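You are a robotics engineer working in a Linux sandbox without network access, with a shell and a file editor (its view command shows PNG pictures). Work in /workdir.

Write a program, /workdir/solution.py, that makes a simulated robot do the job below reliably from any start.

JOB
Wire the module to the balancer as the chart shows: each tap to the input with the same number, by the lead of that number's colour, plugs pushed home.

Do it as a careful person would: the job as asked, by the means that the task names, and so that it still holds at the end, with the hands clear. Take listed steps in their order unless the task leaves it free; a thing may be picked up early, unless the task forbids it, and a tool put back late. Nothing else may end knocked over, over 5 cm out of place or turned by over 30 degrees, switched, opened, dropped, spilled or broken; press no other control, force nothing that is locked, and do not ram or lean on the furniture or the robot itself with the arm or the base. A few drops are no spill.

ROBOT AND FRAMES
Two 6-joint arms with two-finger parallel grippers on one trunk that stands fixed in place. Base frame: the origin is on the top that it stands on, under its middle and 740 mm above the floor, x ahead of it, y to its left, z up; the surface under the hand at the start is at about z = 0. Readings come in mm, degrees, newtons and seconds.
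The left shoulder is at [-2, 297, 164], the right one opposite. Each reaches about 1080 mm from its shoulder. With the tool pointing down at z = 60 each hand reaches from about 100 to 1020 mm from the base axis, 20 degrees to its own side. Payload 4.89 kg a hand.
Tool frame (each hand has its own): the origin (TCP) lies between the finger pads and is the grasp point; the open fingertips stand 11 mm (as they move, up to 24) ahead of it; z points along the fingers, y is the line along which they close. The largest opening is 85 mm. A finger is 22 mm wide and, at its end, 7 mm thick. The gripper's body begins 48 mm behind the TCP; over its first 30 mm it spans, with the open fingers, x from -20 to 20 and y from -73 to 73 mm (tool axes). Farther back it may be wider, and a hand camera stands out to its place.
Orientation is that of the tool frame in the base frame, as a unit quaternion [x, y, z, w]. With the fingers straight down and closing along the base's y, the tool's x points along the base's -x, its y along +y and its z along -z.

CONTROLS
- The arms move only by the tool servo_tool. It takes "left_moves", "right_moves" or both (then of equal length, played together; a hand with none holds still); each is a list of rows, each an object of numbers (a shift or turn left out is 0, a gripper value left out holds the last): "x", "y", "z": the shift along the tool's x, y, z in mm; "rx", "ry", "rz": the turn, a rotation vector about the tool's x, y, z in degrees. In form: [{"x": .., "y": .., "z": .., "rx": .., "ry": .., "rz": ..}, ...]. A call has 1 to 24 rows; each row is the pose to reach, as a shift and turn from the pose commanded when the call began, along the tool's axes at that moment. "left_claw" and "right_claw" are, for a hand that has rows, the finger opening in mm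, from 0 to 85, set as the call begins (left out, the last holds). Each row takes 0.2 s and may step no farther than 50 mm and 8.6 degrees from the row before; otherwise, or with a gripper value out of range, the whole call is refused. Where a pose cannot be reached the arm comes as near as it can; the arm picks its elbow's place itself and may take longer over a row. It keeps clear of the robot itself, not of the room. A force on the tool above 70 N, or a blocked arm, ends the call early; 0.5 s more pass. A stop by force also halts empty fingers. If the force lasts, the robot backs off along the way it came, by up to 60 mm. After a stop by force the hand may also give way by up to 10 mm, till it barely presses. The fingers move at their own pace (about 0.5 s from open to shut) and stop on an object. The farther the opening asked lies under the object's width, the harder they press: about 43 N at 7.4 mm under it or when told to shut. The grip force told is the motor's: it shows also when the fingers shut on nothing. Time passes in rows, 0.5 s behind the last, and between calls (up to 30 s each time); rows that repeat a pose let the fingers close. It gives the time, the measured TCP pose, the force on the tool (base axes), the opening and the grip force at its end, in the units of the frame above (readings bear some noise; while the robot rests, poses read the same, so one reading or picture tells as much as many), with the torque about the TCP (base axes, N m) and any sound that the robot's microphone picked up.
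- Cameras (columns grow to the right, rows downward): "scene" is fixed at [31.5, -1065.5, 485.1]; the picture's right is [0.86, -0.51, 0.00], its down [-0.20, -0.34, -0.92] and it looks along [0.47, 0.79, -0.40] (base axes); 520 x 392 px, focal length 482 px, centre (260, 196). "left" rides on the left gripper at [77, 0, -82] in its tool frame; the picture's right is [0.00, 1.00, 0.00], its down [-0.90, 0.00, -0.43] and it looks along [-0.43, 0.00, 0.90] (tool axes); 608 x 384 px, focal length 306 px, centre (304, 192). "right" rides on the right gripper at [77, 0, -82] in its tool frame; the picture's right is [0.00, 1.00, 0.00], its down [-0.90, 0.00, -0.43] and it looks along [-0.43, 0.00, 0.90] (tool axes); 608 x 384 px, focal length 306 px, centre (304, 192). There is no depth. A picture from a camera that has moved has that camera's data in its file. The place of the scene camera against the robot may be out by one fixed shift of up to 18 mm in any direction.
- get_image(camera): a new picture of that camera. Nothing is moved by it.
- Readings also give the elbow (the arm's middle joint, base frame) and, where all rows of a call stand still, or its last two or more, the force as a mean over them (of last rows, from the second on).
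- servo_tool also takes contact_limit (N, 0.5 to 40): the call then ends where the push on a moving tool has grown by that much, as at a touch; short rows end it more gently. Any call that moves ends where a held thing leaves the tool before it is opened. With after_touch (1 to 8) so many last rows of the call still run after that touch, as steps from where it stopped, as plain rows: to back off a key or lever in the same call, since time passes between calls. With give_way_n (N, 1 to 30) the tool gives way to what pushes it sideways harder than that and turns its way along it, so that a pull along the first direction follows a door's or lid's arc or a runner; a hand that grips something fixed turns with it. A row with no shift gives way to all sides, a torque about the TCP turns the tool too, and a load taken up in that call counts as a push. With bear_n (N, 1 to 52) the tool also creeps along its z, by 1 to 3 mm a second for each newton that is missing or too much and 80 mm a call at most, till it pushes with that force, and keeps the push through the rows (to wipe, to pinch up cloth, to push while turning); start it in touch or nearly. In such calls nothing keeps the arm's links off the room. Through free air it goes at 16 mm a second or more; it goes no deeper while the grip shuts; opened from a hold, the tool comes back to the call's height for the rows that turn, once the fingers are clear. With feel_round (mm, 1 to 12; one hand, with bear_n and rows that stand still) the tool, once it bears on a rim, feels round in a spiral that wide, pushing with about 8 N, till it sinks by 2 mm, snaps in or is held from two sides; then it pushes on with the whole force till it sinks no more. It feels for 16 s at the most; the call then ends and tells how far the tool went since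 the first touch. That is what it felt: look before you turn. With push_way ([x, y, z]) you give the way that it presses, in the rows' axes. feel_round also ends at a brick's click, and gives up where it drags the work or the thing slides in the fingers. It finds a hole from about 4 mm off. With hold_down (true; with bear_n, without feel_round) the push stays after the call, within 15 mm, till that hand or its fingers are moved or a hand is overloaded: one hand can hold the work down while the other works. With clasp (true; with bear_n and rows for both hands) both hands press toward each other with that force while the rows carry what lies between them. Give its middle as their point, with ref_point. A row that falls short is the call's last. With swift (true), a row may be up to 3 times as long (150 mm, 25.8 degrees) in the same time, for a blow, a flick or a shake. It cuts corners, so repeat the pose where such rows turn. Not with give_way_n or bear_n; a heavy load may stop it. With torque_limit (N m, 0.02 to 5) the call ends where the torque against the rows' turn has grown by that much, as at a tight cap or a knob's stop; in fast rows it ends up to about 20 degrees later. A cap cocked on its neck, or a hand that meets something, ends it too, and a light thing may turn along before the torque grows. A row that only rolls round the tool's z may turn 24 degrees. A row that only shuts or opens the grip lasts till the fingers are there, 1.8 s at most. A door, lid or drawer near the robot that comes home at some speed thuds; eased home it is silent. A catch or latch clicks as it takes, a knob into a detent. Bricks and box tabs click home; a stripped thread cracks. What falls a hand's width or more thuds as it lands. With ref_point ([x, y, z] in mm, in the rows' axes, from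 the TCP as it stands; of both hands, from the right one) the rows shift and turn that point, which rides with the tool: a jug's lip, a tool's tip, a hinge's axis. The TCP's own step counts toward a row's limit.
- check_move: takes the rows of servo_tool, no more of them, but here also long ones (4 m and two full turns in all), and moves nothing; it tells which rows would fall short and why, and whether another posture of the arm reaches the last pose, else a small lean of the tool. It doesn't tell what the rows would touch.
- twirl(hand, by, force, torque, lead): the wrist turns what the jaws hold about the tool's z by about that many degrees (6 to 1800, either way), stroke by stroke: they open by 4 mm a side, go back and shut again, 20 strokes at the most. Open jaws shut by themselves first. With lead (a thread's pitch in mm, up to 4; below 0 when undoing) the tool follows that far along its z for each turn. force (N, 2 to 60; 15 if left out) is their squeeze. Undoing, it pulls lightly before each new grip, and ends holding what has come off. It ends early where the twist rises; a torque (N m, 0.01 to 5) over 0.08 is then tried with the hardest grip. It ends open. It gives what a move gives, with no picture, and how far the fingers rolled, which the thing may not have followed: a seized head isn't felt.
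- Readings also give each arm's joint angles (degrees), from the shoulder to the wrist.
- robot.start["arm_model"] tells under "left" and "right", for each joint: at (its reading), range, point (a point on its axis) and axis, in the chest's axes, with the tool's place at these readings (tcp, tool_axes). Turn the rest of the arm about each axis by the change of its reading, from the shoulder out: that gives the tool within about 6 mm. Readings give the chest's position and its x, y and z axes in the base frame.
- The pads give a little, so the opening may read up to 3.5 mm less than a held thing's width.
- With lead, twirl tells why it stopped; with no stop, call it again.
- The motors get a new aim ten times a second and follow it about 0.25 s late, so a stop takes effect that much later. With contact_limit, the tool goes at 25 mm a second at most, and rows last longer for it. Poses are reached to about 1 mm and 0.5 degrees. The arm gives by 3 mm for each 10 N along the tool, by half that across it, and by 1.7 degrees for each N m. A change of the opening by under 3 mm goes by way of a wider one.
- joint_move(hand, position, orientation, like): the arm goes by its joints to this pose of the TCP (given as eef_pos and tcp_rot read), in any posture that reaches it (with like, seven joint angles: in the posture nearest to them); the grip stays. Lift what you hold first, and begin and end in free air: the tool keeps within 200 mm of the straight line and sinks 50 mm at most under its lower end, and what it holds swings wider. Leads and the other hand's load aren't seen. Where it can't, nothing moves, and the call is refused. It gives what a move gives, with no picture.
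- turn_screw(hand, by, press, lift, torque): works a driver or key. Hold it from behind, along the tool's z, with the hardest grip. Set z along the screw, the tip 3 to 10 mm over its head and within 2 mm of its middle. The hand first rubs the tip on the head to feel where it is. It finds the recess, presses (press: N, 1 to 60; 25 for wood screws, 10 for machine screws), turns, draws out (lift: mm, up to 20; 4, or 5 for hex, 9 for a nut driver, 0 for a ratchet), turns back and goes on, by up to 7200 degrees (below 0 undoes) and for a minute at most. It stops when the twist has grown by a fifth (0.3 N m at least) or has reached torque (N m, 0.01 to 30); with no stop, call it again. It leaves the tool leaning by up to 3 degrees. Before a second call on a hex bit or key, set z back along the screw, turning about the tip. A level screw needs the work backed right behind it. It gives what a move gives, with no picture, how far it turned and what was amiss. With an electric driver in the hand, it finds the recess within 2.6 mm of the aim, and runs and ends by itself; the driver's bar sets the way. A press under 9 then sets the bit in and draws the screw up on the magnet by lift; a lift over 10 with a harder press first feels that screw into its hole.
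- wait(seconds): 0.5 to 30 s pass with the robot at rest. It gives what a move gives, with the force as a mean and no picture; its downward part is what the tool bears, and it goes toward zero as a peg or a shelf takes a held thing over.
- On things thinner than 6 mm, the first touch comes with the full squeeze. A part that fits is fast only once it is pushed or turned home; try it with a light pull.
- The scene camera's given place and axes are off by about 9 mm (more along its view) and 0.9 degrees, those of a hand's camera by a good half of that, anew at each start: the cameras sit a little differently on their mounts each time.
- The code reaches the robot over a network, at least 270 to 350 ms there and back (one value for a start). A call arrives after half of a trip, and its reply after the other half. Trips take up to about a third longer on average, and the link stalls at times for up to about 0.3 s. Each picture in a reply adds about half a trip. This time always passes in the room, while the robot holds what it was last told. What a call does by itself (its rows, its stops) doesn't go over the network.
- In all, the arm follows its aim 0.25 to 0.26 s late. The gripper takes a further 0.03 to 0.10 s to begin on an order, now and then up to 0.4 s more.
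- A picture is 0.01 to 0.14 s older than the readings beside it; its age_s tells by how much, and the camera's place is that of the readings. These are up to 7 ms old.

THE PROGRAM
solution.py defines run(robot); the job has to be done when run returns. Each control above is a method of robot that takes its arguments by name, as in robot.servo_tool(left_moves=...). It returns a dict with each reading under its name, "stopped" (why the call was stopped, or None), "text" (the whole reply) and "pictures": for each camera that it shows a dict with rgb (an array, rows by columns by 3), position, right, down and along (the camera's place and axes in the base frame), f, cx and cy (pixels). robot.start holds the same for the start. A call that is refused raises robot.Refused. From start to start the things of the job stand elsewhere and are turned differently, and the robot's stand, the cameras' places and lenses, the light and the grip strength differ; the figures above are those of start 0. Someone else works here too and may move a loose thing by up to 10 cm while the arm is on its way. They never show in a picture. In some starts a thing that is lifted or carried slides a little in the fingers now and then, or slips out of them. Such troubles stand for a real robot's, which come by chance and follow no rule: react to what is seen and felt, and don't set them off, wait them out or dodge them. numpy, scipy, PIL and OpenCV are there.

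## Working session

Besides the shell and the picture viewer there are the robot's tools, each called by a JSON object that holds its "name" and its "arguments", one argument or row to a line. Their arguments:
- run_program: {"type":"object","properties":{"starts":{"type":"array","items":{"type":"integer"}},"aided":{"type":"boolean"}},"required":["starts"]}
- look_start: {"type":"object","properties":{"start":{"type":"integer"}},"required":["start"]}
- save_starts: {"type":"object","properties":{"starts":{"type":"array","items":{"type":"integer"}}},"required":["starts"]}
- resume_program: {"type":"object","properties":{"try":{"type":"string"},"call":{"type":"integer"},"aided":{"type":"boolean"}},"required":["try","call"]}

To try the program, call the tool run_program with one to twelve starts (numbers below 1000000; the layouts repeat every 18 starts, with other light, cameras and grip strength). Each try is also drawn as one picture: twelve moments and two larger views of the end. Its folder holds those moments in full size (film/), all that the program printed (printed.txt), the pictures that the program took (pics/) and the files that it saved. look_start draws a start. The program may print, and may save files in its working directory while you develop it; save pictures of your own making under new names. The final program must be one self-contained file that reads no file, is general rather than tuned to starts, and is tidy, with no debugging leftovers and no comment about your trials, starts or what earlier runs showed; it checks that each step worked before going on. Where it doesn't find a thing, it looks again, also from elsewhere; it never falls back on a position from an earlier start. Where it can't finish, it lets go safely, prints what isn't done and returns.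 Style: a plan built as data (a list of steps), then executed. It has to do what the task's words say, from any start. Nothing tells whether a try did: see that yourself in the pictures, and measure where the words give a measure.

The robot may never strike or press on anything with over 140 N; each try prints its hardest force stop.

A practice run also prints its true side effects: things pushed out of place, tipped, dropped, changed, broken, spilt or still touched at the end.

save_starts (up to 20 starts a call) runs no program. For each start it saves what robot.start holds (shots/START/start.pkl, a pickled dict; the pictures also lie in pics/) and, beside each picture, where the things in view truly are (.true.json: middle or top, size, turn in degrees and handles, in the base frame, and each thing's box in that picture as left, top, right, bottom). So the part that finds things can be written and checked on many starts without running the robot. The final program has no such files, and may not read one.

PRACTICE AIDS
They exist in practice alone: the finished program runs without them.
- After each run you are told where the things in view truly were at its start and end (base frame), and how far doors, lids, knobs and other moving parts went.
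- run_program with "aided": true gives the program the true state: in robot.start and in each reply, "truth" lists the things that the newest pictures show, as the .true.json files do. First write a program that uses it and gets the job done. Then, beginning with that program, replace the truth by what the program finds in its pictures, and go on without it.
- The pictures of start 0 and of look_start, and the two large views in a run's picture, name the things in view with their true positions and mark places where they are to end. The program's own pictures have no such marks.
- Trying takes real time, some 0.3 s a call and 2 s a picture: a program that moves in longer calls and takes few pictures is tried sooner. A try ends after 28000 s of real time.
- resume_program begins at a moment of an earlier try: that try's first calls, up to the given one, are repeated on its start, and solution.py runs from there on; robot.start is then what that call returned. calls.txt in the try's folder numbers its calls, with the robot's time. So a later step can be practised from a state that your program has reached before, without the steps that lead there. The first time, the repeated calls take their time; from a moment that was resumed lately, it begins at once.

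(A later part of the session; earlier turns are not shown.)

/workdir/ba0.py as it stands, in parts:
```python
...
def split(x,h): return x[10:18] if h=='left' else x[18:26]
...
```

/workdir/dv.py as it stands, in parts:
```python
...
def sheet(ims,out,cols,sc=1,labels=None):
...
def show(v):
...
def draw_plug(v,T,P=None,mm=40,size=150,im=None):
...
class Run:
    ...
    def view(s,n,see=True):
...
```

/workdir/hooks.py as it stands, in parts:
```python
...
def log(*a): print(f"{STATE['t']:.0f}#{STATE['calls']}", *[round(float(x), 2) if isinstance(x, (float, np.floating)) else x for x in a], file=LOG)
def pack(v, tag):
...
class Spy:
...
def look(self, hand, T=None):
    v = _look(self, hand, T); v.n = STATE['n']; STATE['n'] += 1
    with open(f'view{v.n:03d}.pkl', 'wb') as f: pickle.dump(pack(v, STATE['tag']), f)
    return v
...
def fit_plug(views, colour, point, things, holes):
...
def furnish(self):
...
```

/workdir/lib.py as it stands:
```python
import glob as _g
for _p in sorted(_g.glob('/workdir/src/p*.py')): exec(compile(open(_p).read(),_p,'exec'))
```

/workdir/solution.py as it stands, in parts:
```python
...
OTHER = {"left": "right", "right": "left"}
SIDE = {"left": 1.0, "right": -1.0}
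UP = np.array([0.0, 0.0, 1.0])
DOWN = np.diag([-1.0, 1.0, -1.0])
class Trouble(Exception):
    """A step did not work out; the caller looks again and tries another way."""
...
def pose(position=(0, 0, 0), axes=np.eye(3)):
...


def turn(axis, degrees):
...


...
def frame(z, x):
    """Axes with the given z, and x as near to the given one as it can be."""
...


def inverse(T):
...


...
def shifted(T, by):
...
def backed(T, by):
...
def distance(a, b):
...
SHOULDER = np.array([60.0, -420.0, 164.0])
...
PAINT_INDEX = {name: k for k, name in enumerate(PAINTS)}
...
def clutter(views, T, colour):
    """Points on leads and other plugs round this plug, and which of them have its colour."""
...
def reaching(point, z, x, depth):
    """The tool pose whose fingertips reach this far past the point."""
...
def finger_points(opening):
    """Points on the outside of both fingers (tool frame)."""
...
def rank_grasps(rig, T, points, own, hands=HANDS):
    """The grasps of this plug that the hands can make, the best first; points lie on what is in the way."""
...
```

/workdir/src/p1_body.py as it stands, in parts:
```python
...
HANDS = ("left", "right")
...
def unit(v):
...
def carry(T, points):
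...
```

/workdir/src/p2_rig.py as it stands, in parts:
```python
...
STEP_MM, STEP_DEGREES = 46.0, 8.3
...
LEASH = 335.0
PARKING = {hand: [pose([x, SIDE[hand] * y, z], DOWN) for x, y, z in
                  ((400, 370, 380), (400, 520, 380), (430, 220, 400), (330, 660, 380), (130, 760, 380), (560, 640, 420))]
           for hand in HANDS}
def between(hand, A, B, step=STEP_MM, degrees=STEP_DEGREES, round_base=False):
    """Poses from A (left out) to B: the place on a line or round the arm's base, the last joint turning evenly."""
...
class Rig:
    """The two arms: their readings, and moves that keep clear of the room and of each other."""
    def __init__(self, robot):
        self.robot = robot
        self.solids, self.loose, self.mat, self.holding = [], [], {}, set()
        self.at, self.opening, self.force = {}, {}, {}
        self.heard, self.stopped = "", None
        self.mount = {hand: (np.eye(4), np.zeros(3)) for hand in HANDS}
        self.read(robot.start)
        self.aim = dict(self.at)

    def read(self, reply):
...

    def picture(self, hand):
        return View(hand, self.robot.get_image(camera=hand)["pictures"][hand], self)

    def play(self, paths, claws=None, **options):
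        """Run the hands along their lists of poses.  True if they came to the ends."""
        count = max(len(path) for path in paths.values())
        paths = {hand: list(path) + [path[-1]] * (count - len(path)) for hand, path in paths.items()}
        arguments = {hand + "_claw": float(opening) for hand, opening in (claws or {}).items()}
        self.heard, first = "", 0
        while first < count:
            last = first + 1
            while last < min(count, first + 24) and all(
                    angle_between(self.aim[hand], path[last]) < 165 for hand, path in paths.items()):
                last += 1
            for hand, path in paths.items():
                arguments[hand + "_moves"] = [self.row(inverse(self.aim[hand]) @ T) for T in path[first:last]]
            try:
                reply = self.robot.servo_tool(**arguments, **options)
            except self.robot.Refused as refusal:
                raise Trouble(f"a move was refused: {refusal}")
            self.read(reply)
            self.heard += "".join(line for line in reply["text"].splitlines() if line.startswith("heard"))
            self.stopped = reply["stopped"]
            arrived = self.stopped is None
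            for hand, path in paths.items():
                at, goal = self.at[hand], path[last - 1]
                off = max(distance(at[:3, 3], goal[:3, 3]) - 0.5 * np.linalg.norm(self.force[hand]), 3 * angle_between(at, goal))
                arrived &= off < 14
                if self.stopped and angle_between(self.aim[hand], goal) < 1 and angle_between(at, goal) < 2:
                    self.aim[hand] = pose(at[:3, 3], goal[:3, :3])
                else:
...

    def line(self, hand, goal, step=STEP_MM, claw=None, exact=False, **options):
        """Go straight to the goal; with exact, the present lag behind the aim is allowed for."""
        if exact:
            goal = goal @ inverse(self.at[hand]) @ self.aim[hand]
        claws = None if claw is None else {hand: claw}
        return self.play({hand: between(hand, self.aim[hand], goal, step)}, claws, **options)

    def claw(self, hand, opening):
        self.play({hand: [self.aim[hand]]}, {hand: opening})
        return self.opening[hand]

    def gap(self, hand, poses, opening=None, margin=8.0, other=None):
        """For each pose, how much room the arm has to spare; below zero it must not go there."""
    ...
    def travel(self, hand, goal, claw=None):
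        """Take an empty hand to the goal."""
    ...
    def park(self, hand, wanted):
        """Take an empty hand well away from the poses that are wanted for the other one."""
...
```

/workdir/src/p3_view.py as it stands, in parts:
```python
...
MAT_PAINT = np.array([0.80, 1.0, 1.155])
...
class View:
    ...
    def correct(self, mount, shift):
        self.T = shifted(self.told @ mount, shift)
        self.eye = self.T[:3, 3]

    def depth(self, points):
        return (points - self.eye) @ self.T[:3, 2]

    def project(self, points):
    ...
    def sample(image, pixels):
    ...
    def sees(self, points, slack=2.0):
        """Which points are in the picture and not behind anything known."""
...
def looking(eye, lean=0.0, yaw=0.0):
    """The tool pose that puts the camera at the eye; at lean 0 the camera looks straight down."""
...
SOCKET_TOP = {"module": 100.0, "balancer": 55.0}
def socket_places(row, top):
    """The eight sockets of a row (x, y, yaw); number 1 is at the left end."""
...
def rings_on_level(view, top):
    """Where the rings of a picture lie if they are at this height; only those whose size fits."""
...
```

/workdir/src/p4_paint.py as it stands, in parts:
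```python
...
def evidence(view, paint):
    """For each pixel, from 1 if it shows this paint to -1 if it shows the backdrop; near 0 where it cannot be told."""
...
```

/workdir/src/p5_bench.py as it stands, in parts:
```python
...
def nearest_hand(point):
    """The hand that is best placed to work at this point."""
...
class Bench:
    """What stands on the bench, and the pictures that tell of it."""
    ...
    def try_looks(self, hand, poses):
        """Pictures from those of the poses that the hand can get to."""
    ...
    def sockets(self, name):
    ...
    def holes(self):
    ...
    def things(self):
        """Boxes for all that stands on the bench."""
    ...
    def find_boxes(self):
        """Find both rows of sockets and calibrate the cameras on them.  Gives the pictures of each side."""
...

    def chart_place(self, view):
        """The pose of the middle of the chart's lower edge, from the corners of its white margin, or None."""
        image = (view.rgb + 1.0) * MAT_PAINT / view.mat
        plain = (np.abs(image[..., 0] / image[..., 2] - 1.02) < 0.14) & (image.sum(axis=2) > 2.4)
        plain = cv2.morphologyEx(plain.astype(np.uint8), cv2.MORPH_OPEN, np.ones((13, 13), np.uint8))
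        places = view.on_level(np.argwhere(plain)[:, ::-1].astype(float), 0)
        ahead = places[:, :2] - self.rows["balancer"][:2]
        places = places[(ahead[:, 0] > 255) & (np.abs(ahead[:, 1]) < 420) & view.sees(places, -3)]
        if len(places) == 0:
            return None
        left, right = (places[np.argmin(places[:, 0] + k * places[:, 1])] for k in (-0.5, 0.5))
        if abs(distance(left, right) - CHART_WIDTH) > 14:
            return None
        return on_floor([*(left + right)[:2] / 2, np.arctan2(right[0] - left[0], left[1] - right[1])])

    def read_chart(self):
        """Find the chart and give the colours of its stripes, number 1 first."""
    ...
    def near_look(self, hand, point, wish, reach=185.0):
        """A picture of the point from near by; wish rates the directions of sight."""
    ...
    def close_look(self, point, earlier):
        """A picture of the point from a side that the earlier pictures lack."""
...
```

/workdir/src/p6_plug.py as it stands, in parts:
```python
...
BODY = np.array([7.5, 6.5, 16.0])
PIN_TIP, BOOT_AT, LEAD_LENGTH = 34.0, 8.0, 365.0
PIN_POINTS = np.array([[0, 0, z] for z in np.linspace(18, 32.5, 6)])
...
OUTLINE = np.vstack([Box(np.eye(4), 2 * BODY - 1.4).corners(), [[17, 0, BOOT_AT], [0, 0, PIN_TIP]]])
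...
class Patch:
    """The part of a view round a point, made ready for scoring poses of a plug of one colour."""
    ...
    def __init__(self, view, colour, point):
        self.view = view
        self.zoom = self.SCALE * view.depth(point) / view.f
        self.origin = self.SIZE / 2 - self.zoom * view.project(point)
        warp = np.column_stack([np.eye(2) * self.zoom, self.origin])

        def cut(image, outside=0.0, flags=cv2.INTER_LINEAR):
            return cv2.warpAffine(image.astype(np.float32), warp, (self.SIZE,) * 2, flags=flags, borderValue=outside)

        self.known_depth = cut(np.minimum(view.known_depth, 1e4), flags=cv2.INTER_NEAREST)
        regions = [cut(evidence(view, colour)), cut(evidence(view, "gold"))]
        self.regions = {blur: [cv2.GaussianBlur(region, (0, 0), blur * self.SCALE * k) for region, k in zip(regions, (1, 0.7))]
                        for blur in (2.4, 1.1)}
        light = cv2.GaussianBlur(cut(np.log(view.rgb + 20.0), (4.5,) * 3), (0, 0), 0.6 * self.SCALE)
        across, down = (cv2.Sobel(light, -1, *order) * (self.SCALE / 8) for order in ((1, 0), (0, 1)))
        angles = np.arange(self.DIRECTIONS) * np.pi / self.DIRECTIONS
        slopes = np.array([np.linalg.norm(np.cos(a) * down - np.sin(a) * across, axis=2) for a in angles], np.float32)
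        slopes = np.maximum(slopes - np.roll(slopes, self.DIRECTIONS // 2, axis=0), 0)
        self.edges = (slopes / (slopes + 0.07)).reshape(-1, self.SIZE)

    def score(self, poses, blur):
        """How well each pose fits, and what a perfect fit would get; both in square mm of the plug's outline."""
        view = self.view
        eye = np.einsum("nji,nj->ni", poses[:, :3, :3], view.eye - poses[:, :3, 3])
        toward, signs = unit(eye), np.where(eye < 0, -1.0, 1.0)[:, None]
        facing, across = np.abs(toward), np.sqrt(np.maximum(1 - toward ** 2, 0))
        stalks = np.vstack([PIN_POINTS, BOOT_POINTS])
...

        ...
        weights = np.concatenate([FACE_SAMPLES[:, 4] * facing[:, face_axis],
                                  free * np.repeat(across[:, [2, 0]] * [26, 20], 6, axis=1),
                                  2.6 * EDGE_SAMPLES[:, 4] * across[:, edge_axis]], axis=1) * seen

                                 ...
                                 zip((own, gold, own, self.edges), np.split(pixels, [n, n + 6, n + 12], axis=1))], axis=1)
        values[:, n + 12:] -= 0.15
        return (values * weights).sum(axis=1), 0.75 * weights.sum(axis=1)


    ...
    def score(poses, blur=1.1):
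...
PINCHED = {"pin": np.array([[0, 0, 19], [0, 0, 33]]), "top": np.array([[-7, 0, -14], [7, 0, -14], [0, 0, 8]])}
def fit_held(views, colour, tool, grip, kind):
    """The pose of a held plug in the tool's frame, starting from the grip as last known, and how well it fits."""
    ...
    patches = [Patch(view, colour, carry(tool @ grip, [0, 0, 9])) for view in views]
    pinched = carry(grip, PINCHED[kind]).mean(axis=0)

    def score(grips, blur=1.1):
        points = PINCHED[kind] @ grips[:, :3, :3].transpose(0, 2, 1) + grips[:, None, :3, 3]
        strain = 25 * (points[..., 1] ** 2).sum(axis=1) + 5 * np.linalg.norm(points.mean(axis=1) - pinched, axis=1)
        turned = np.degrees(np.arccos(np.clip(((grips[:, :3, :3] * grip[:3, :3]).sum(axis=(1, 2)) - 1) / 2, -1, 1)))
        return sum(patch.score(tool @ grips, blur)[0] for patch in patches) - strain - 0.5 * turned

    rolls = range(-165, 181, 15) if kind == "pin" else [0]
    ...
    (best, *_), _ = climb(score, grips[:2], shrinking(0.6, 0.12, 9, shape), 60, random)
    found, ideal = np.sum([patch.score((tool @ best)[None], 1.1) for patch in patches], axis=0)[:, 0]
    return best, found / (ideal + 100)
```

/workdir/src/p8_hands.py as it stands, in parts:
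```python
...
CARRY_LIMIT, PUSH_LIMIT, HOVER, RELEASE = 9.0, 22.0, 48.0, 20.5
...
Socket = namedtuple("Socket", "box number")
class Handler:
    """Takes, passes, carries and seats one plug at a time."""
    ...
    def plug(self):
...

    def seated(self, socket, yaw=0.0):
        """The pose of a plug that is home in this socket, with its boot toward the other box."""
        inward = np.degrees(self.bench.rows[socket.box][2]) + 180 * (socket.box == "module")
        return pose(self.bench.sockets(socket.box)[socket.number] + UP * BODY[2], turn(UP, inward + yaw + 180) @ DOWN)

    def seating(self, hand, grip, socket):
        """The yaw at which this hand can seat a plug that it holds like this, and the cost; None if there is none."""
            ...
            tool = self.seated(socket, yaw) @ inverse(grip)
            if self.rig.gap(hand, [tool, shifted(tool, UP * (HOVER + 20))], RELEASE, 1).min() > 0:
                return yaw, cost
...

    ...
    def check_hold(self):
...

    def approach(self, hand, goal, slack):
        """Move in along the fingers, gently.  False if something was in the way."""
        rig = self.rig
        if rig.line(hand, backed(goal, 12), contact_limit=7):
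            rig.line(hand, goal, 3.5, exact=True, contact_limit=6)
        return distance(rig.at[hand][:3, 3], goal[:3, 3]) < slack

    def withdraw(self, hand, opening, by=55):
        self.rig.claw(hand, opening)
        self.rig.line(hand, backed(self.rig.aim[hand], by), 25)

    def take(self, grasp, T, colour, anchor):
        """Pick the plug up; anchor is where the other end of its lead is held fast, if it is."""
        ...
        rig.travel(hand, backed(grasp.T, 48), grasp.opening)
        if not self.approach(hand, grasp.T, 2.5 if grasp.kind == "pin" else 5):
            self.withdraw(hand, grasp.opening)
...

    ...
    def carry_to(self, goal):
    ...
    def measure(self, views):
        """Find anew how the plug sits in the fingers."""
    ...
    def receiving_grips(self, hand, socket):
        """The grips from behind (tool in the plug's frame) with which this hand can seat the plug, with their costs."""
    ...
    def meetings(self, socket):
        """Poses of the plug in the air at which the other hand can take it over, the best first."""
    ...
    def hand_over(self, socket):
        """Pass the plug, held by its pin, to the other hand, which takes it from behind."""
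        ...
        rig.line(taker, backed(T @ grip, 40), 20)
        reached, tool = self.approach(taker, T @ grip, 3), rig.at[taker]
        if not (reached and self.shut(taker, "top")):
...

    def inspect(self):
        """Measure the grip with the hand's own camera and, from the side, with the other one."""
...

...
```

```bash
cd /workdir
python3 - <<'EOF'
s=open('src/p6_plug.py').read()
s=s.replace('''        regions = [cut(evidence(view, colour)), cut(evidence(view, "gold"))]
        self.regions = {blur: [cv2.GaussianBlur(region, (0, 0), blur * self.SCALE * k) for region, k in zip(regions, (1, 0.7))]
                        for blur in (2.4, 1.1)}
''','''        red, green, blue = np.log(cut(view.rgb * (MAT_PAINT / view.mat), tuple(MAT_PAINT)) + 0.04).transpose(2, 0, 1)
        gold = np.clip(((red + green) / 2 - blue - 0.05) / 0.5, 0, 1) * np.exp(-np.maximum(np.abs(red - green - 0.15) - 0.15, 0) * 6)
        regions = [cut(evidence(view, colour)), gold]
        self.regions = {blur: [cv2.GaussianBlur(region, (0, 0), blur * self.SCALE * k) for region, k in zip(regions, (1, 0.55))]
                        for blur in (2.4, 1.1)}
''')
s=s.replace('''    def score(self, poses, blur):
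''','''    def score(self, poses, blur, pin=1.0):
''').replace("across[:, [2, 0]] * [26, 20]","across[:, [2, 0]] * [30 * pin, 20]")
s=s.replace('''        values[:, n + 12:] -= 0.15
''','''        along = unit(slant[:, 2]).astype(np.float32)[:, None] * self.SCALE
        aside = along[..., ::-1] * np.float32([1, -1])
        flanks = [cv2.remap(gold, pixels[:, n:n + 6] + k * aside, None, cv2.INTER_LINEAR) for k in (-3.3, -1, 1, 3.3)]
        cap = cv2.remap(gold, pixels[:, n + 5:n + 6] + along * np.float32([[0], [2.8]]), None, cv2.INTER_LINEAR)
        values[:, n:n + 6] = 0.4 * (values[:, n:n + 6] + flanks[1] + flanks[2]) - 0.5 * (flanks[0] + flanks[3]) - 0.2
        values[:, n + 5] += 1.5 * (cap[:, 0] - cap[:, 1]) - 0.7
        values[:, n + 12:] -= 0.15
''')
s=s.replace('''        return sum(patch.score(tool @ grips, blur)[0] for patch in patches) - strain - 0.5 * turned
''','''        return sum(patch.score(tool @ grips, blur, pin)[0] for patch in patches) - pin * (strain + 0.5 * turned)
''').replace('''    pinched = carry(grip, PINCHED[kind]).mean(axis=0)
''','''    pinched, pin = carry(grip, PINCHED[kind]).mean(axis=0), 8.0 if kind == "top" else 1.0
''').replace("strain = 25 * (points[..., 1] ** 2).sum(axis=1) + 5 * np.linalg","strain = 12 * (points[..., 1] ** 2).sum(axis=1) + 3 * np.linalg").replace("patch.score((tool @ best)[None], 1.1)","patch.score((tool @ best)[None], 1.1, pin)")
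open('src/p6_plug.py','w').write(s)
EOF
cat > t7.py <<'EOF'
from dv import *
import re
ims=[]
for name in ('011_start0','011_start4'):
    r=Run(name); E=[np.array(m.split(),float) for m in re.findall(r'true-est \[(.*?)\]',open(r.path+'/log.txt').read())]
    g0=r.fits[1]['grip']
    for k,f in enumerate(r.fits):
        if k==0 or len(f['views'])<2: continue
        V=[r.view(n) for n in f['views']]; g,q=fit_held(V,f['colour'],f['tool'],g0,'top'); T=f['tool']@g
        print(name,f['views'],'q %.2f'%q,'true-est',carry(f['T'],[0,0,9])+E[k]-carry(T,[0,0,9]),'tip',carry(g,[0,0,34]),'pitch %.1f'%np.degrees(g[0,2]),'roll %.1f'%np.degrees(g[1,2]))
        if k%2:
            P=carry(T,[0,0,20]); v=V[1]; p=Patch(v,'black',P); ims+=[draw_plug(v,T,P,25,200),cv2.resize((p.regions[1.1][1][70:170,70:170]*255).astype(np.uint8),(200,200))]
sheet(ims,'v/a.png',8)
EOF
python3 t7.py
```

```text
011_start0 [19, 20] q 0.73 true-est [-2.08 -0.07 -2.03] tip [ 0.22 -1.11 47.83] pitch -1.0 roll -1.5
011_start0 [22, 23] q 0.73 true-est [-1.27 -0.17 -2.14] tip [ 0.31 -1.63 47.71] pitch 1.0 roll -2.1
011_start0 [24, 25] q 0.71 true-est [-1.4  -0.45 -2.16] tip [ 0.35 -1.18 47.86] pitch 0.1 roll -1.4
011_start0 [26, 27] q 0.72 true-est [-1.76 -0.48 -1.14] tip [-0.13 -1.09 48.01] pitch -0.4 roll -1.4
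011_start0 [28, 29] q 0.66 true-est [-1.01 -0.54 -2.2 ] tip [ 0.19 -1.22 47.62] pitch 1.9 roll -1.5
011_start0 [30, 31] q 0.73 true-est [-1.85  0.04 -1.22] tip [ 0.15 -1.29 47.88] pitch -0.1 roll -1.6
011_start0 [32, 33] q 0.77 true-est [-1.37 -0.27 -1.62] tip [ 0.23 -1.13 47.79] pitch 0.3 roll -1.3
011_start0 [34, 35] q 0.67 true-est [-1.9   0.09 -1.39] tip [-0.23 -1.29 47.74] pitch -0.2 roll -1.5
011_start0 [36, 37] q 0.63 true-est [-1.03 -0.13 -1.54] tip [ 0.47 -1.62 47.82] pitch 1.8 roll -2.1
011_start4 [19, 20] q 0.70 true-est [-0.57  0.2  -0.49] tip [-5.24  0.6  50.01] pitch -13.8 roll 0.7
011_start4 [22, 23] q 0.59 true-est [-0.48  0.42 -0.6 ] tip [-5.2   0.56 49.98] pitch -13.9 roll 0.6
011_start4 [24, 25] q 0.64 true-est [ 0.27  0.4  -0.65] tip [-4.72  0.5  49.84] pitch -13.6 roll 0.6
011_start4 [26, 27] q 0.64 true-est [-0.33  0.53 -0.75] tip [-4.09  0.55 50.04] pitch -13.2 roll 0.7
011_start4 [28, 29] q 0.62 true-est [ 0.32  0.81 -0.23] tip [-4.04  0.53 50.04] pitch -13.0 roll 0.6
011_start4 [30, 31] q 0.69 true-est [ 0.22  0.5  -0.34] tip [-3.86  0.85 49.6 ] pitch -12.9 roll 1.2
011_start4 [32, 33] q 0.68 true-est [ 0.46  0.23 -0.01] tip [-3.39  1.47 49.42] pitch -12.9 roll 2.1
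011_start4 [34, 35] q 0.71 true-est [ 0.05  0.7  -0.74] tip [-3.2   0.1  49.23] pitch -12.8 roll 0.1
011_start4 [36, 37] q 0.62 true-est [ 0.51  0.01 -1.02] tip [-3.32  0.4  49.09] pitch -12.9 roll 0.3
```

View /workdir/v/a.png

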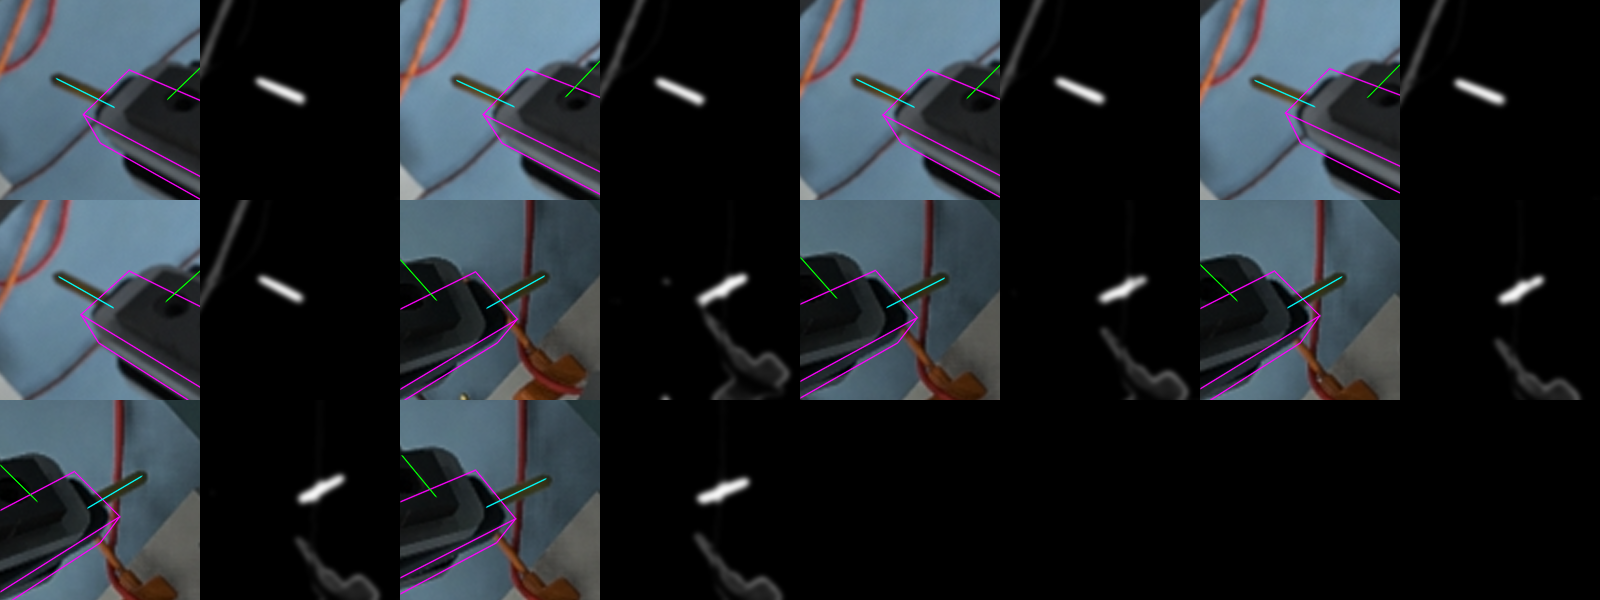

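```bash
cd /workdir && cat > t8.py <<'EOF'
from dv import *
for name in ('011_start0','011_start4'):
    r=Run(name); print(name,{h:(r.rig.mount[h][0][:3,3],Rotation.from_matrix(r.rig.mount[h][0][:3,:3]).as_rotvec(degrees=True),r.rig.mount[h][1]) for h in HANDS})
    print(r.b.sockets('module')[0],r.b.sockets('balancer')[0])
    for n in (19,20,22,23,26,27,30,31):
        v=r.view(n,False); o=[]
        for box in SOCKET_TOP:
            P=rings_on_level(v,SOCKET_TOP[box])[1]; S=r.b.sockets(box); d=P[:,None]-S; k=np.linalg.norm(d,axis=2)<5
            o+=[box[0],int(k.sum()),d[k].mean(0)[:2] if k.any() else None,d[k].std(0)[:2] if k.any() else None]
        print(n,v.hand,v.eye.round(),v.T[:3,2],*o)
EOF
python3 t8.py; grep 'heard: snap' runs/011_start4/log.txt | cut -c1-60 | head -8
```

```text
011_start0 {'left': (array([3.57, 1.25, 4.42]), array([ 0.85,  0.27, -0.5 ]), array([ 0.44, -0.43, -0.32])), 'right': (array([1.75, 3.74, 8.88]), array([ 0.34,  0.01, -0.15]), array([-0.44,  0.43,  0.32]))}
[455.76 -48.8  100.  ] [275.77 -90.37  55.  ]
19 left [529. -55. 277.] [-0.42  0.02 -0.91] m 6 [-0.13  0.38] [0.13 0.24] b 5 [2.04 1.88] [0.1  0.47]
20 right [ 505. -201.  263.] [ 0.07  0.54 -0.84] m 4 [-0.13 -0.15] [0.04 0.05] b 0 None None
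22 left [529. -55. 277.] [-0.42  0.02 -0.91] m 4 [-0.19  0.2 ] [0.03 0.1 ] b 5 [2.08 1.85] [0.15 0.49]
23 right [ 503. -199.  268.] [ 0.07  0.54 -0.84] m 4 [-0.17  0.05] [0.02 0.07] b 0 None None
26 left [529. -55. 273.] [-0.42  0.02 -0.91] m 4 [-1.75  0.84] [0.34 0.11] b 5 [2.33 1.87] [0.11 0.55]
27 right [ 505. -200.  261.] [ 0.07  0.54 -0.84] m 4 [-2.07  0.72] [0.25 0.05] b 0 None None
30 left [522. -55. 275.] [-0.39  0.02 -0.92] m 5 [-2.25  1.25] [0.66 0.16] b 5 [2.24 1.83] [0.09 0.52]
31 right [ 502. -199.  261.] [ 0.07  0.54 -0.84] m 4 [-2.55  1.1 ] [0.44 0.03] b 0 None None
011_start4 {'left': (array([-4.55, -3.01, -1.09]), array([-0.18,  0.26, -0.04]), array([-0.09, -0.5 , -0.07])), 'right': (array([-4.88, -4.03, -3.91]), array([-0.39,  0.09,  0.17]), array([0.09, 0.5 , 0.07]))}
[468.43 337.16 100.  ] [275.59 308.06  55.  ]
19 left [231. 307. 257.] [ 0.17 -0.   -0.99] m 0 None None b 7 [ 0.06 -0.14] [0.01 0.02]
20 right [243. 149. 221.] [-0.07  0.54 -0.84] m 0 None None b 5 [-0.27  0.12] [0.1 0.2]
22 left [231. 307. 257.] [ 0.17 -0.   -0.99] m 0 None None b 6 [ 0.13 -0.13] [0.01 0.01]
23 right [235. 148. 229.] [-0.07  0.54 -0.84] m 0 None None b 5 [-0.17  0.05] [0.09 0.22]
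26 left [221. 301. 249.] [ 0.24  0.02 -0.97] m 0 None None b 7 [ 0.03 -0.07] [0.01 0.04]
27 right [233. 146. 226.] [-0.07  0.54 -0.84] m 0 None None b 5 [-0.23  0.18] [0.09 0.22]
30 left [219. 303. 248.] [ 0.25  0.01 -0.97] m 0 None None b 7 [0.12 0.02] [0.02 0.06]
31 right [232. 146. 226.] [-0.07  0.54 -0.84] m 0 None None b 5 [-0.23  0.03] [0.08 0.22]
101#58    . l [282.  308.5  87.4] F [0.1, 1.0, 0.1] w 12.6 t
101#58   FEEL [-0.7 -0.1  0.9] [0.1 1.  0.1] heard: snap
113#65    . l [283.6 308.2  87.6] F [-4.6, 0.9, 3.2] w 12.6 
122#69    . l [282.6 307.8  87.3] F [-0.6, 2.4, 2.4] w 12.6 
131#73    . l [283.3 308.5  87.4] F [-1.2, -3.3, 2.0] w 12.6
145#79    . l [281.8 308.   87.3] F [-1.8, 0.5, 1.6] w 12.6 
145#79   FEEL [-0.7 -0.1  0.6] [-1.8  0.5  1.6] heard: snap
157#86    . l [282.9 308.3  87.3] F [-0.3, -3.9, 1.8] w 12.6
```

```bash
cd /workdir && python3 - <<'EOF'
s=open('src/p2_rig.py').read()
a=s.index('    def line(self'); b=s.index('    def claw(')
s=s[:a]+'''    def line(self, hand, goal, step=STEP_MM, **options):
        return self.play({hand: between(hand, self.aim[hand], goal, step)}, **options)

    def settle(self, hand, goal, tolerance, limit):
        """Go to the goal and nudge the hand till its readings agree.  False if it touched something."""
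        if not self.line(hand, goal, contact_limit=limit):
            return False
        for _ in range(5):
            error = carry(goal, [0, 0, 35]) - carry(self.at[hand], [0, 0, 35])
            if np.linalg.norm(error - 0.6 * goal[:3, 2] * (error @ goal[:3, 2])) < tolerance:
                break
            if not self.line(hand, shifted(self.aim[hand], 0.65 * error), contact_limit=limit):
                return False
        return True

'''+s[b:]
s=s.replace('''            self.heard += "".join(line for line in reply["text"].splitlines() if line.startswith("heard"))
''','''            self.heard += [line for line in reply["text"].splitlines() if line.startswith("heard")]
''').replace('''        self.heard, first = "", 0
''','''        first = 0
''').replace('''self.heard, self.stopped = "", None''','''self.heard, self.stopped = [], None''')
s=s.replace('''    def picture(self''','''    def times_heard(self, sound):
        return sum(line.count(sound) for line in self.heard)

    def picture(self''')
open('src/p2_rig.py','w').write(s)

s=open('src/p5_bench.py').read()
s=s.replace('''    def chart_place(''','''    def row_seen(self, view, box):
        """The row of sockets as the rings in this picture place it, or None if they are not near where they were."""
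        row, places = self.rows[box], rings_on_level(view, SOCKET_TOP[box])[1]
        apart = np.linalg.norm(places[:, None] - self.sockets(box), axis=2)
        near = apart.min(axis=1) < 7
        if not near.any():
            return None
        return least_squares(lambda new: np.append((socket_places(new, SOCKET_TOP[box])[apart.argmin(axis=1)[near]] - places[near]),
                                                   20 * (new[2] - row[2])), row, loss="soft_l1", f_scale=0.4).x

    def free_place(self, views, colour, here, anchor, hand):
        """A bare spot on the mat, not far from here, that this hand reaches and better still both."""
        x, y = self.rows["balancer"][:2]
        grid = np.mgrid[x - 140:x + 340:4, y - 640:y + 640:4, 3:4].reshape(3, 120, 320).transpose(1, 2, 0)
        others = [k for name, k in PAINT_INDEX.items() if name != colour]
        seen = np.array([view.sees(grid) for view in views])
        covered = [view.sample(cv2.blur(view.shares[..., others].sum(axis=2, dtype=np.uint8), (3, 3)), view.project(grid)) > 150
                   for view in views]
        bare = seen.any(axis=0) & ~(seen & covered).any(axis=0)
        solid = np.min([thing.gap(grid) for thing in self.rig.solids], axis=0)
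        merit = np.minimum(4 * ndimage.distance_transform_edt(bare), 50) + np.minimum(solid, 60)
        merit -= 0.1 * np.linalg.norm(grid - here, axis=2) + np.maximum(170 - np.abs(grid[..., 1] - y), 0)
        if anchor is not None:
            merit -= np.maximum(np.linalg.norm(grid - anchor, axis=2) - LEASH + 70, 0)
        for h in HANDS:
            reach = np.linalg.norm(grid[..., :2] - SHOULDER[:2] * [1, -SIDE[h]], axis=2)
            merit -= (200 if h == hand else 15) * ((reach < 260) | (reach > 790))
        return grid.reshape(-1, 3)[merit.argmax()]

    def chart_place(''')
open('src/p5_bench.py','w').write(s)

s=open('src/p8_hands.py').read()
s=s.replace('''    def seated(self, socket, yaw=0.0):
        """The pose of a plug that is home in this socket, with its boot toward the other box."""
        inward = np.degrees(self.bench.rows[socket.box][2]) + 180 * (socket.box == "module")
        return pose(self.bench.sockets(socket.box)[socket.number] + UP * BODY[2], turn(UP, inward + yaw + 180) @ DOWN)
''','''    def seated(self, socket, yaw=0.0, row=None):
        """The pose of a plug that is home in this socket; at yaw 0 its boot points to the other box."""
        row = self.bench.rows[socket.box] if row is None else row
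        yaw += np.degrees(row[2]) + 180 * (socket.box == "balancer")
        return pose(socket_places(row, SOCKET_TOP[socket.box])[socket.number] + UP * BODY[2], turn(UP, yaw) @ DOWN)
''')
a=s.index('    def approach('); b=s.index('    def withdraw')
s=s[:a]+'''    def approach(self, hand, goal, slack):
        """Move in along the fingers, gently.  False if something was in the way."""
        rig = self.rig
        if rig.settle(hand, backed(goal, 16), 0.8, 7):
            for _ in range(2):
                short = (goal[:3, 3] - rig.at[hand][:3, 3]) @ goal[:3, 2]
                if short < 0.6 or not rig.line(hand, backed(rig.aim[hand], -short), 3.5, contact_limit=6):
                    break
        return distance(rig.at[hand][:3, 3], goal[:3, 3]) < slack

'''+s[b:]
s=s.replace("2.5 if grasp.kind == \"pin\" else 5","3.5 if grasp.kind == \"pin\" else 6").replace("self.approach(taker, T @ grip, 3)","self.approach(taker, T @ grip, 5)")
a=s.index('    def inspect(')
s=s[:a]+'''    def inspect(self, socket):
        """Measure the grip, with the hand's own camera and from the side, and give the row of sockets as seen."""
        bench, T = self.bench, self.plug()
        views = [bench.look(self.hand)]
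        with contextlib.suppress(Trouble):
            views.append(bench.near_look(OTHER[self.hand], carry(T, [0, 0, 25]),
                                         lambda ways: 80 * np.minimum(np.abs(ways @ T[:3, 1]), 0.78), 200.0))
        rows = [bench.row_seen(view, socket.box) for view in views]
        row = next((row for row in rows if row is not None), bench.rows[socket.box])
        for view, own in zip(views, rows):
            if own is not None:
                view.move(self.seated(socket, 0, row)[:3, 3] - self.seated(socket, 0, own)[:3, 3])
        self.measure(views)
        if socket.box == "module":
            bench.rows["module"] = row
            bench.furnish()
        return row

    def insert(self, socket):
        """Carry the plug, held from behind, to its socket and push it home.  Gives the yaw at which it sits."""
        rig, hand = self.rig, self.hand
        for _ in range(3):
            way = self.seating(hand, self.grip, socket)
            if way is None:
                raise Trouble(f"the {hand} hand cannot reach the socket")
            self.carry_to(shifted(self.seated(socket, way[0]), UP * (HOVER + PIN_LENGTH)) @ inverse(self.grip))
            home = self.seated(socket, way[0], self.inspect(socket))
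            snaps = rig.times_heard("snap")
            if self.push_in(home):
                self.let_go(RELEASE)
                if rig.times_heard("snap") > snaps or self.press(socket):
                    return way[0]
                raise Trouble("the plug did not stay in its socket")
            rig.line(hand, shifted(rig.aim[hand], UP * (home[2, 3] + HOVER + PIN_LENGTH - self.plug()[2, 3])), 10)
            self.check_hold()
        raise Trouble("the plug does not go in")

    def push_in(self, home):
        """Lower the pin into the socket and push.  True if it is in, at least far enough to stand by itself."""
        rig, hand = self.rig, self.hand

        def short():
            return self.plug()[2, 3] - home[2, 3]

        if not rig.settle(hand, shifted(home, UP * (PIN_LENGTH + 3.5)) @ inverse(self.grip), 0.55, CARRY_LIMIT):
            return False
        rig.line(hand, shifted(rig.aim[hand], UP * -11), 2, contact_limit=6)
        if short() > PIN_LENGTH - 4:
            rig.line(hand, shifted(rig.aim[hand], UP * 2))
            rig.play({hand: [rig.aim[hand]] * 2}, bear_n=16, feel_round=4, push_way=list(-rig.aim[hand][2, :3]))
        if 1 < short() < PIN_LENGTH - 4:
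            rig.line(hand, shifted(rig.aim[hand], UP * -(short() + 9)), 3, contact_limit=PUSH_LIMIT)
        self.check_hold()
        return short() < 9

    def press(self, socket):
        """Push on the back of the plug in this socket with shut fingers.  True if there is one and it is home."""
        rig, home = self.rig, self.seated(socket)
        for hand, side in itertools.product(sorted(HANDS, key=lambda hand: hand != nearest_hand(home[:3, 3])), (-1, 1)):
            tool = reaching(carry(home, -UP * BODY[2]), -UP, side * home[:3, 0], 0)
            if rig.gap(hand, [tool, backed(tool, 40)], 0, 1).min() > 0:
                rig.travel(hand, backed(tool, 40), 0)
                rig.settle(hand, backed(tool, 18), 1.2, PUSH_LIMIT)
                rig.line(hand, backed(tool, -10), 3, contact_limit=PUSH_LIMIT)
                height = rig.at[hand][2, 3] - tool[2, 3]
                rig.line(hand, backed(tool, 50), 25)
                return -2.5 < height < 2.5
        raise Trouble("no hand can press the plug")

    def let_go(self, opening):
        hand, self.hand = self.hand, None
        self.rig.holding.discard(hand)
        self.withdraw(hand, opening)

    def put_down(self, place, origin):
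        """Lay the held plug on the mat at this place, and let its lead trail toward the origin."""
        rig, hand = self.rig, self.hand
        axes = rig.aim[hand][:3, :3]
        if self.kind == "top":
            axes = turn(np.cross(UP, self.plug()[:3, 0]) @ axes[:, 1] * axes[:, 1], 35) @ axes
        trail = unit((origin - place) * [1, 1, 0]) * (45 if self.kind == "lead" else 0)
        for yaw in (0, -30, 30, -70, 70, -120, 120, 180):
            tool = pose(place + trail / 2, turn(UP, yaw) @ axes)
            points = np.vstack([finger_points(25)] + [carry(self.grip, OUTLINE)] * (self.kind != "lead"))
            tool = shifted(tool, UP * (3 + 5 * (self.kind == "lead") - carry(tool, points)[:, 2].min()))
            above = shifted(tool, UP * 70 - trail)
            if rig.gap(hand, [tool, above], 25, 0).min() > 0:
                self.carry_to(above)
                rig.line(hand, tool, 5, contact_limit=6)
                return self.let_go(25)
        raise Trouble("there is no way to lay the plug down")

    def give_up(self):
        """Lower whatever is held till it rests on something, and let it go."""
        rig, hand = self.rig, self.hand
        if rig.opening[hand] > 1:
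            way = [shifted(rig.aim[hand], UP * -by) for by in range(0, 300, 5)]
            way = list(itertools.takewhile(lambda T: rig.gap(hand, T, 25, 6)[0] > 0, way))
            if way:
                rig.play({hand: way}, contact_limit=5)
        self.let_go(25)
'''
s=s.replace("HOVER + 20","HOVER + PIN_LENGTH")
open('src/p8_hands.py','w').write(s)
s=open('src/p6_plug.py').read()
s=s.replace("PIN_TIP, BOOT_AT, LEAD_LENGTH = 34.0, 8.0, 365.0","PIN_LENGTH, PIN_TIP, BOOT_AT = 18.0, 34.0, 8.0")
open('src/p6_plug.py','w').write(s)
s=open('src/p3_view.py').read()
s=s.replace('''    def depth(self''','''    def move(self, by):
        self.T = shifted(self.T, by)
        self.eye = self.T[:3, 3]

    def depth(self''')
s=s.replace('''        self.T = shifted(self.told @ mount, shift)
        self.eye = self.T[:3, 3]
''','''        self.T = self.told @ mount
        self.move(shift)
''')
open('src/p3_view.py','w').write(s)
EOF
cat > src/p9_job.py <<'EOF'


# ---------------------------------------------------------------- the job

TRIES = 9
Step = namedtuple("Step", "title action arguments")


class Lead:
    """One lead: its number (from 0), its colour, and the yaw of its plug in each box where one is seated."""

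    def __init__(self, number, colour):
        self.number, self.colour, self.seated = number, colour, {}
        self.side = 1 if number < 4 else -1
        self.hint, self.failures = None, []

    def open_sockets(self):
        return [Socket(box, self.number) for box in SOCKET_TOP if box not in self.seated]


class Job:
    def __init__(self, robot):
        self.rig = Rig(robot)
        self.bench = Bench(self.rig)
        self.handler = Handler(self.rig, self.bench)
        self.leads, self.views = [], []

    def prepare(self):
        self.bench.find_boxes()
        self.leads = [Lead(number, colour) for number, colour in enumerate(self.bench.read_chart())]

    def seated_plugs(self, leads):
        return [self.handler.seated(Socket(box, lead.number), yaw) for lead in leads for box, yaw in lead.seated.items()]

    def standing(self, point):
        return point[2] > 24 and np.linalg.norm(self.bench.holes()[:, :2] - point[:2], axis=1).min() < 28

    def surveys(self, lead):
        """Sets of pictures in which the lead's plugs may show: first its side of the bench, then farther afield."""
        bench, (x, y) = self.bench, self.bench.rows["balancer"][:2]
        for side, eyes in ((lead.side, [(70, 290, 0), (260, 290, 8)]), (lead.side, [(90, 60, 0), (250, 60, 5), (-20, 100, -12)]),
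                           (lead.side, [(-10, 330, -15), (130, 470, 0), (300, 420, 15)]), (-lead.side, [(70, 260, 0), (260, 260, 8)])):
            hand = "left" if side > 0 else "right"
            poses = [looking(np.array([x + ahead, y + side * aside, 390]), lean) for ahead, aside, lean in eyes]
            self.rig.park(OTHER[hand], poses)
            self.views = bench.try_looks(hand, poses)
            if self.views:
                yield self.views

    def candidates(self, lead, views):
        """Places where a loose plug of this lead seems to be, each with a socket for it and the lead's anchor."""
        seated = [T[:3, 3] for T in self.seated_plugs([lead])]
        taken = [T[:3, 3] for T in self.seated_plugs(self.leads)]
        points = [point for point, _ in self.bench.spots(views, lead.colour)
                  if all(distance(point, other) > 16 for other in taken) and all(distance(point, other) < 400 for other in seated)]
        if seated:
            return [(point, lead.open_sockets()[0], seated[0]) for point in points[:4]]
        options = []
        for rank, point in enumerate(points[:4]):
            other = next((other for other in points[:2] if other is not point), point)
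            anchor = other if other is not point and self.standing(other) else None
            costs = []
            for socket in lead.open_sockets():
                place = self.handler.seated(socket)[:3, 3]
                cost = max(distance(other, place) - 270, 0) * (1 if anchor is None else 5) + 0.3 * abs(point[0] - place[0])
                cost += 400 * sum(distance(point, failed) < 25 for failed in lead.failures) + 1000 * (rank > 1)
                costs.append((cost - 150 * self.standing(point), point, socket, anchor))
            options.append(min(costs, key=lambda option: option[0]))
        return [option[1:] for option in sorted(options, key=lambda option: option[0])]

    def study(self, lead, point):
        """Look closely at a place.  Gives the pose of the lead's plug there and the pictures, or None."""
        bench, views = self.bench, []
        for count in range(1, 6):
            views.append(bench.close_look(point, views))
            if count == 1:
                continue
            spots = [spot for spot, _ in bench.spots(views, lead.colour, 2) if distance(spot[:2], point[:2]) < 60
                     and all(distance(spot, T[:3, 3]) > 16 for T in self.seated_plugs(self.leads))]
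            if not spots and count > 2:
                return None
            point = spots[0] if spots else point
            if count > 2:
                fit = fit_plug(views, lead.colour, point, bench.things(), bench.holes())
                if fit.quality < 0.4:
                    return None
                if fit.quality > 0.5 and (fit.lead > 0.03 or count == 5):
                    return fit.T, views
        return None

    def locate(self, lead):
        for views in self.surveys(lead):
            for point, socket, anchor in self.candidates(lead, views):
                with contextlib.suppress(Trouble):
                    found = self.study(lead, point)
                    if found is not None:
                        return *found, socket, anchor
        raise Trouble("no loose plug of it was found")

    def choose(self, lead, T, views, socket, anchor):
        """The best grasp, and whether the plug can go to the socket from it without being laid down."""
        handler, rated = self.handler, []
        in_reach = anchor is None or distance(anchor, handler.seated(socket)[:3, 3] + UP * 70) < LEASH
        takers = {hand: bool(handler.receiving_grips(OTHER[hand], socket)) for hand in HANDS}
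        setbacks = sum(distance(T[:3, 3], failed) < 25 for failed in lead.failures)
        for grasp in rank_grasps(self.rig, T, *clutter(views, T, lead.colour)):
            way = handler.seating(grasp.hand, inverse(grasp.T) @ T, socket) if grasp.kind == "top" else None
            direct = in_reach and (way is not None or grasp.kind == "pin" and takers[grasp.hand])
            cost = (way[1] if way else 0) + (6 * setbacks if direct else 9 * (grasp.kind in PINCHED))
            rated.append((grasp.merit - cost, grasp, direct))
        if not rated:
            raise Trouble("its plug cannot be reached")
        return max(rated, key=lambda option: option[0])[1:]

    def connect(self, lead):
        """Seat one more plug of the lead."""
        handler = self.handler
        for _ in range(4):
            T, views, socket, anchor = self.locate(lead)
            try:
                grasp, direct = self.choose(lead, T, views, socket, anchor)
                handler.take(grasp, T, lead.colour, anchor)
                if direct:
                    if grasp.kind == "pin":
                        handler.hand_over(socket)
                    lead.seated[socket.box] = handler.insert(socket)
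                    return
                self.lay_down(lead, T[:3, 3])
            except Trouble:
                lead.failures.append(T[:3, 3])
                if handler.hand is not None:
                    with contextlib.suppress(Trouble):
                        handler.check_hold()
                        self.lay_down(lead, T[:3, 3])
                raise
        raise Trouble("its plug does not come to lie well")

    def lay_down(self, lead, origin):
        handler = self.handler
        place = self.bench.free_place(self.views, lead.colour, origin, handler.anchor, handler.hand)
        handler.put_down(place, origin if handler.anchor is None else handler.anchor)

    def wire(self, number):
        lead = self.leads[number]
        while lead.open_sockets():
            self.connect(lead)

    def check(self):
        """Press on every seated plug; one that is not there any more counts as loose again."""
        for box, lead in itertools.product(SOCKET_TOP, self.leads):
            if box in lead.seated and not self.handler.press(Socket(box, lead.number)):
                del lead.seated[box]

    def retire(self):
        for hand in HANDS:
            self.rig.travel(hand, PARKING[hand][0], 85)

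    def attempt(self, step):
        try:
            step.action(self, *step.arguments)
            return True
        except Trouble as trouble:
            print(f"{step.title}: {trouble}")
            if self.handler.hand is not None:
                with contextlib.suppress(Trouble):
                    self.handler.give_up()
            return False


def run(robot):
    job = Job(robot)
    plan = [Step("find the boxes and read the chart", Job.prepare, ())]
    plan += [Step(f"wire lead {number + 1}", Job.wire, (number,)) for number in (0, 1, 2, 3, 7, 6, 5, 4)]
    plan += [Step("check the plugs", Job.check, ()), Step("clear the hands", Job.retire, ())]
    for step in plan:
        any(job.attempt(step) for _ in range(3))
    print("not done:", [(lead.colour, socket.box) for lead in job.leads for socket in lead.open_sockets()])
EOF
cat >> hooks.py <<'EOF'
def traced(cls, name, show=lambda *a: ()):
    f = getattr(cls, name)
    def g(self, *a):
        STATE['tag'] = name; log(name, *show(self, *a))
        try: return f(self, *a)
        except Trouble as t: log('  TROUBLE in', name, ':', t); raise
    setattr(cls, name, g)
traced(Job, 'connect', lambda s, l: ('=====', l.colour, list(l.seated)))
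traced(Job, 'study', lambda s, l, p: (p,))
traced(Handler, 'take', lambda s, g, T, c, a: (g.kind, g.hand, 'merit', g.merit, 'open', g.opening, 'slant', np.degrees(np.arccos(-g.T[2, 2])), 'anchor', a))
traced(Handler, 'hand_over'); traced(Handler, 'insert', lambda s, k: (k,)); traced(Handler, 'put_down', lambda s, p, o: (p,)); traced(Handler, 'give_up')
_press = Handler.press
def press(self, k): r = _press(self, k); log('press', k, r); return r
Handler.press = press
_push = Handler.push_in
def push_in(self, home): r = _push(self, home); log('  pushed', r, self.plug()[:3, 3] - home[:3, 3]); return r
Handler.push_in = push_in
_look2 = Bench.look
_run = run
def run(robot):
    try: _run(Spy(robot))
    finally: log('cpu', time.process_time())
EOF
python3 - <<'EOF'
s=open('/workdir/hooks.py').read()
s=s.replace("pickle.dump(pack(v, STATE['tag']), f)","pickle.dump(dict(pack(v, STATE['tag']), rows=dict(self.rows), t=STATE['t']), f)").replace("_look2 = Bench.look\n","")
open('/workdir/hooks.py','w').write(s)
EOF
python3 build.py hooks.py && python3 -m pyflakes solution.py 2>/dev/null | head; cat > t9.py <<'EOF'
from dv import *
import time
r=Run('011_start0'); b=r.b; V=[r.view(14),r.view(15)]
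t=time.time(); print(b.free_place(V,'red',np.array([530,30,7.]),None,'left'),time.time()-t)
v=r.view(30,False); print(b.row_seen(v,'module'),b.rows['module'])
rig=r.rig; rig.aim={h:PARKING[h][0] for h in HANDS}; rig.at=dict(rig.aim); rig.opening={h:4 for h in HANDS}
H=Handler(rig,b); T=pose([300,100,7],frame([1,0,0],np.array([0,1.,0]))); g=rank_grasps(rig,T,np.zeros((0,3)),np.zeros(0,bool))[0]; print(g.kind,g.hand)
H.hand=g.hand;H.grip=inverse(g.T)@T; rig.aim[g.hand]=rig.at[g.hand]=shifted(g.T,UP*32)
for S in (Socket('module',0),Socket('balancer',3)):
    t=time.time(); M=H.meetings(S); print(len(M),time.time()-t,[(m[:3,3],m[:3,2],gr[0,0]) for m,gr in M[:3]])
EOF
python3 t9.py
```

```text
[399.81  33.13   3.  ] 0.0699148178100586
[ 447.64 -155.89   -0.05] [ 449.22 -157.1    -0.06]
pin left
12 0.13233661651611328 [(array([370.81, 101.13, 140.  ]), array([ 0.61,  0.35, -0.71]), np.float64(-0.9999999999989999)), (array([295.81,  41.13, 140.  ]), array([ 0.61,  0.35, -0.71]), np.float64(-0.9999999999989999)), (array([295.81, 101.13, 140.  ]), array([ 0.61,  0.35, -0.71]), np.float64(-0.9999999999989999))]
12 0.12415790557861328 [(array([295.81,  41.13, 140.  ]), array([ 0.61,  0.35, -0.71]), np.float64(-0.9999999999989999)), (array([295.81, 101.13, 140.  ]), array([ 0.61,  0.35, -0.71]), np.float64(-0.9999999999989999)), (array([295.81, -18.87, 185.  ]), array([ 0.61,  0.35, -0.71]), np.float64(-0.9999999999989999))]
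```

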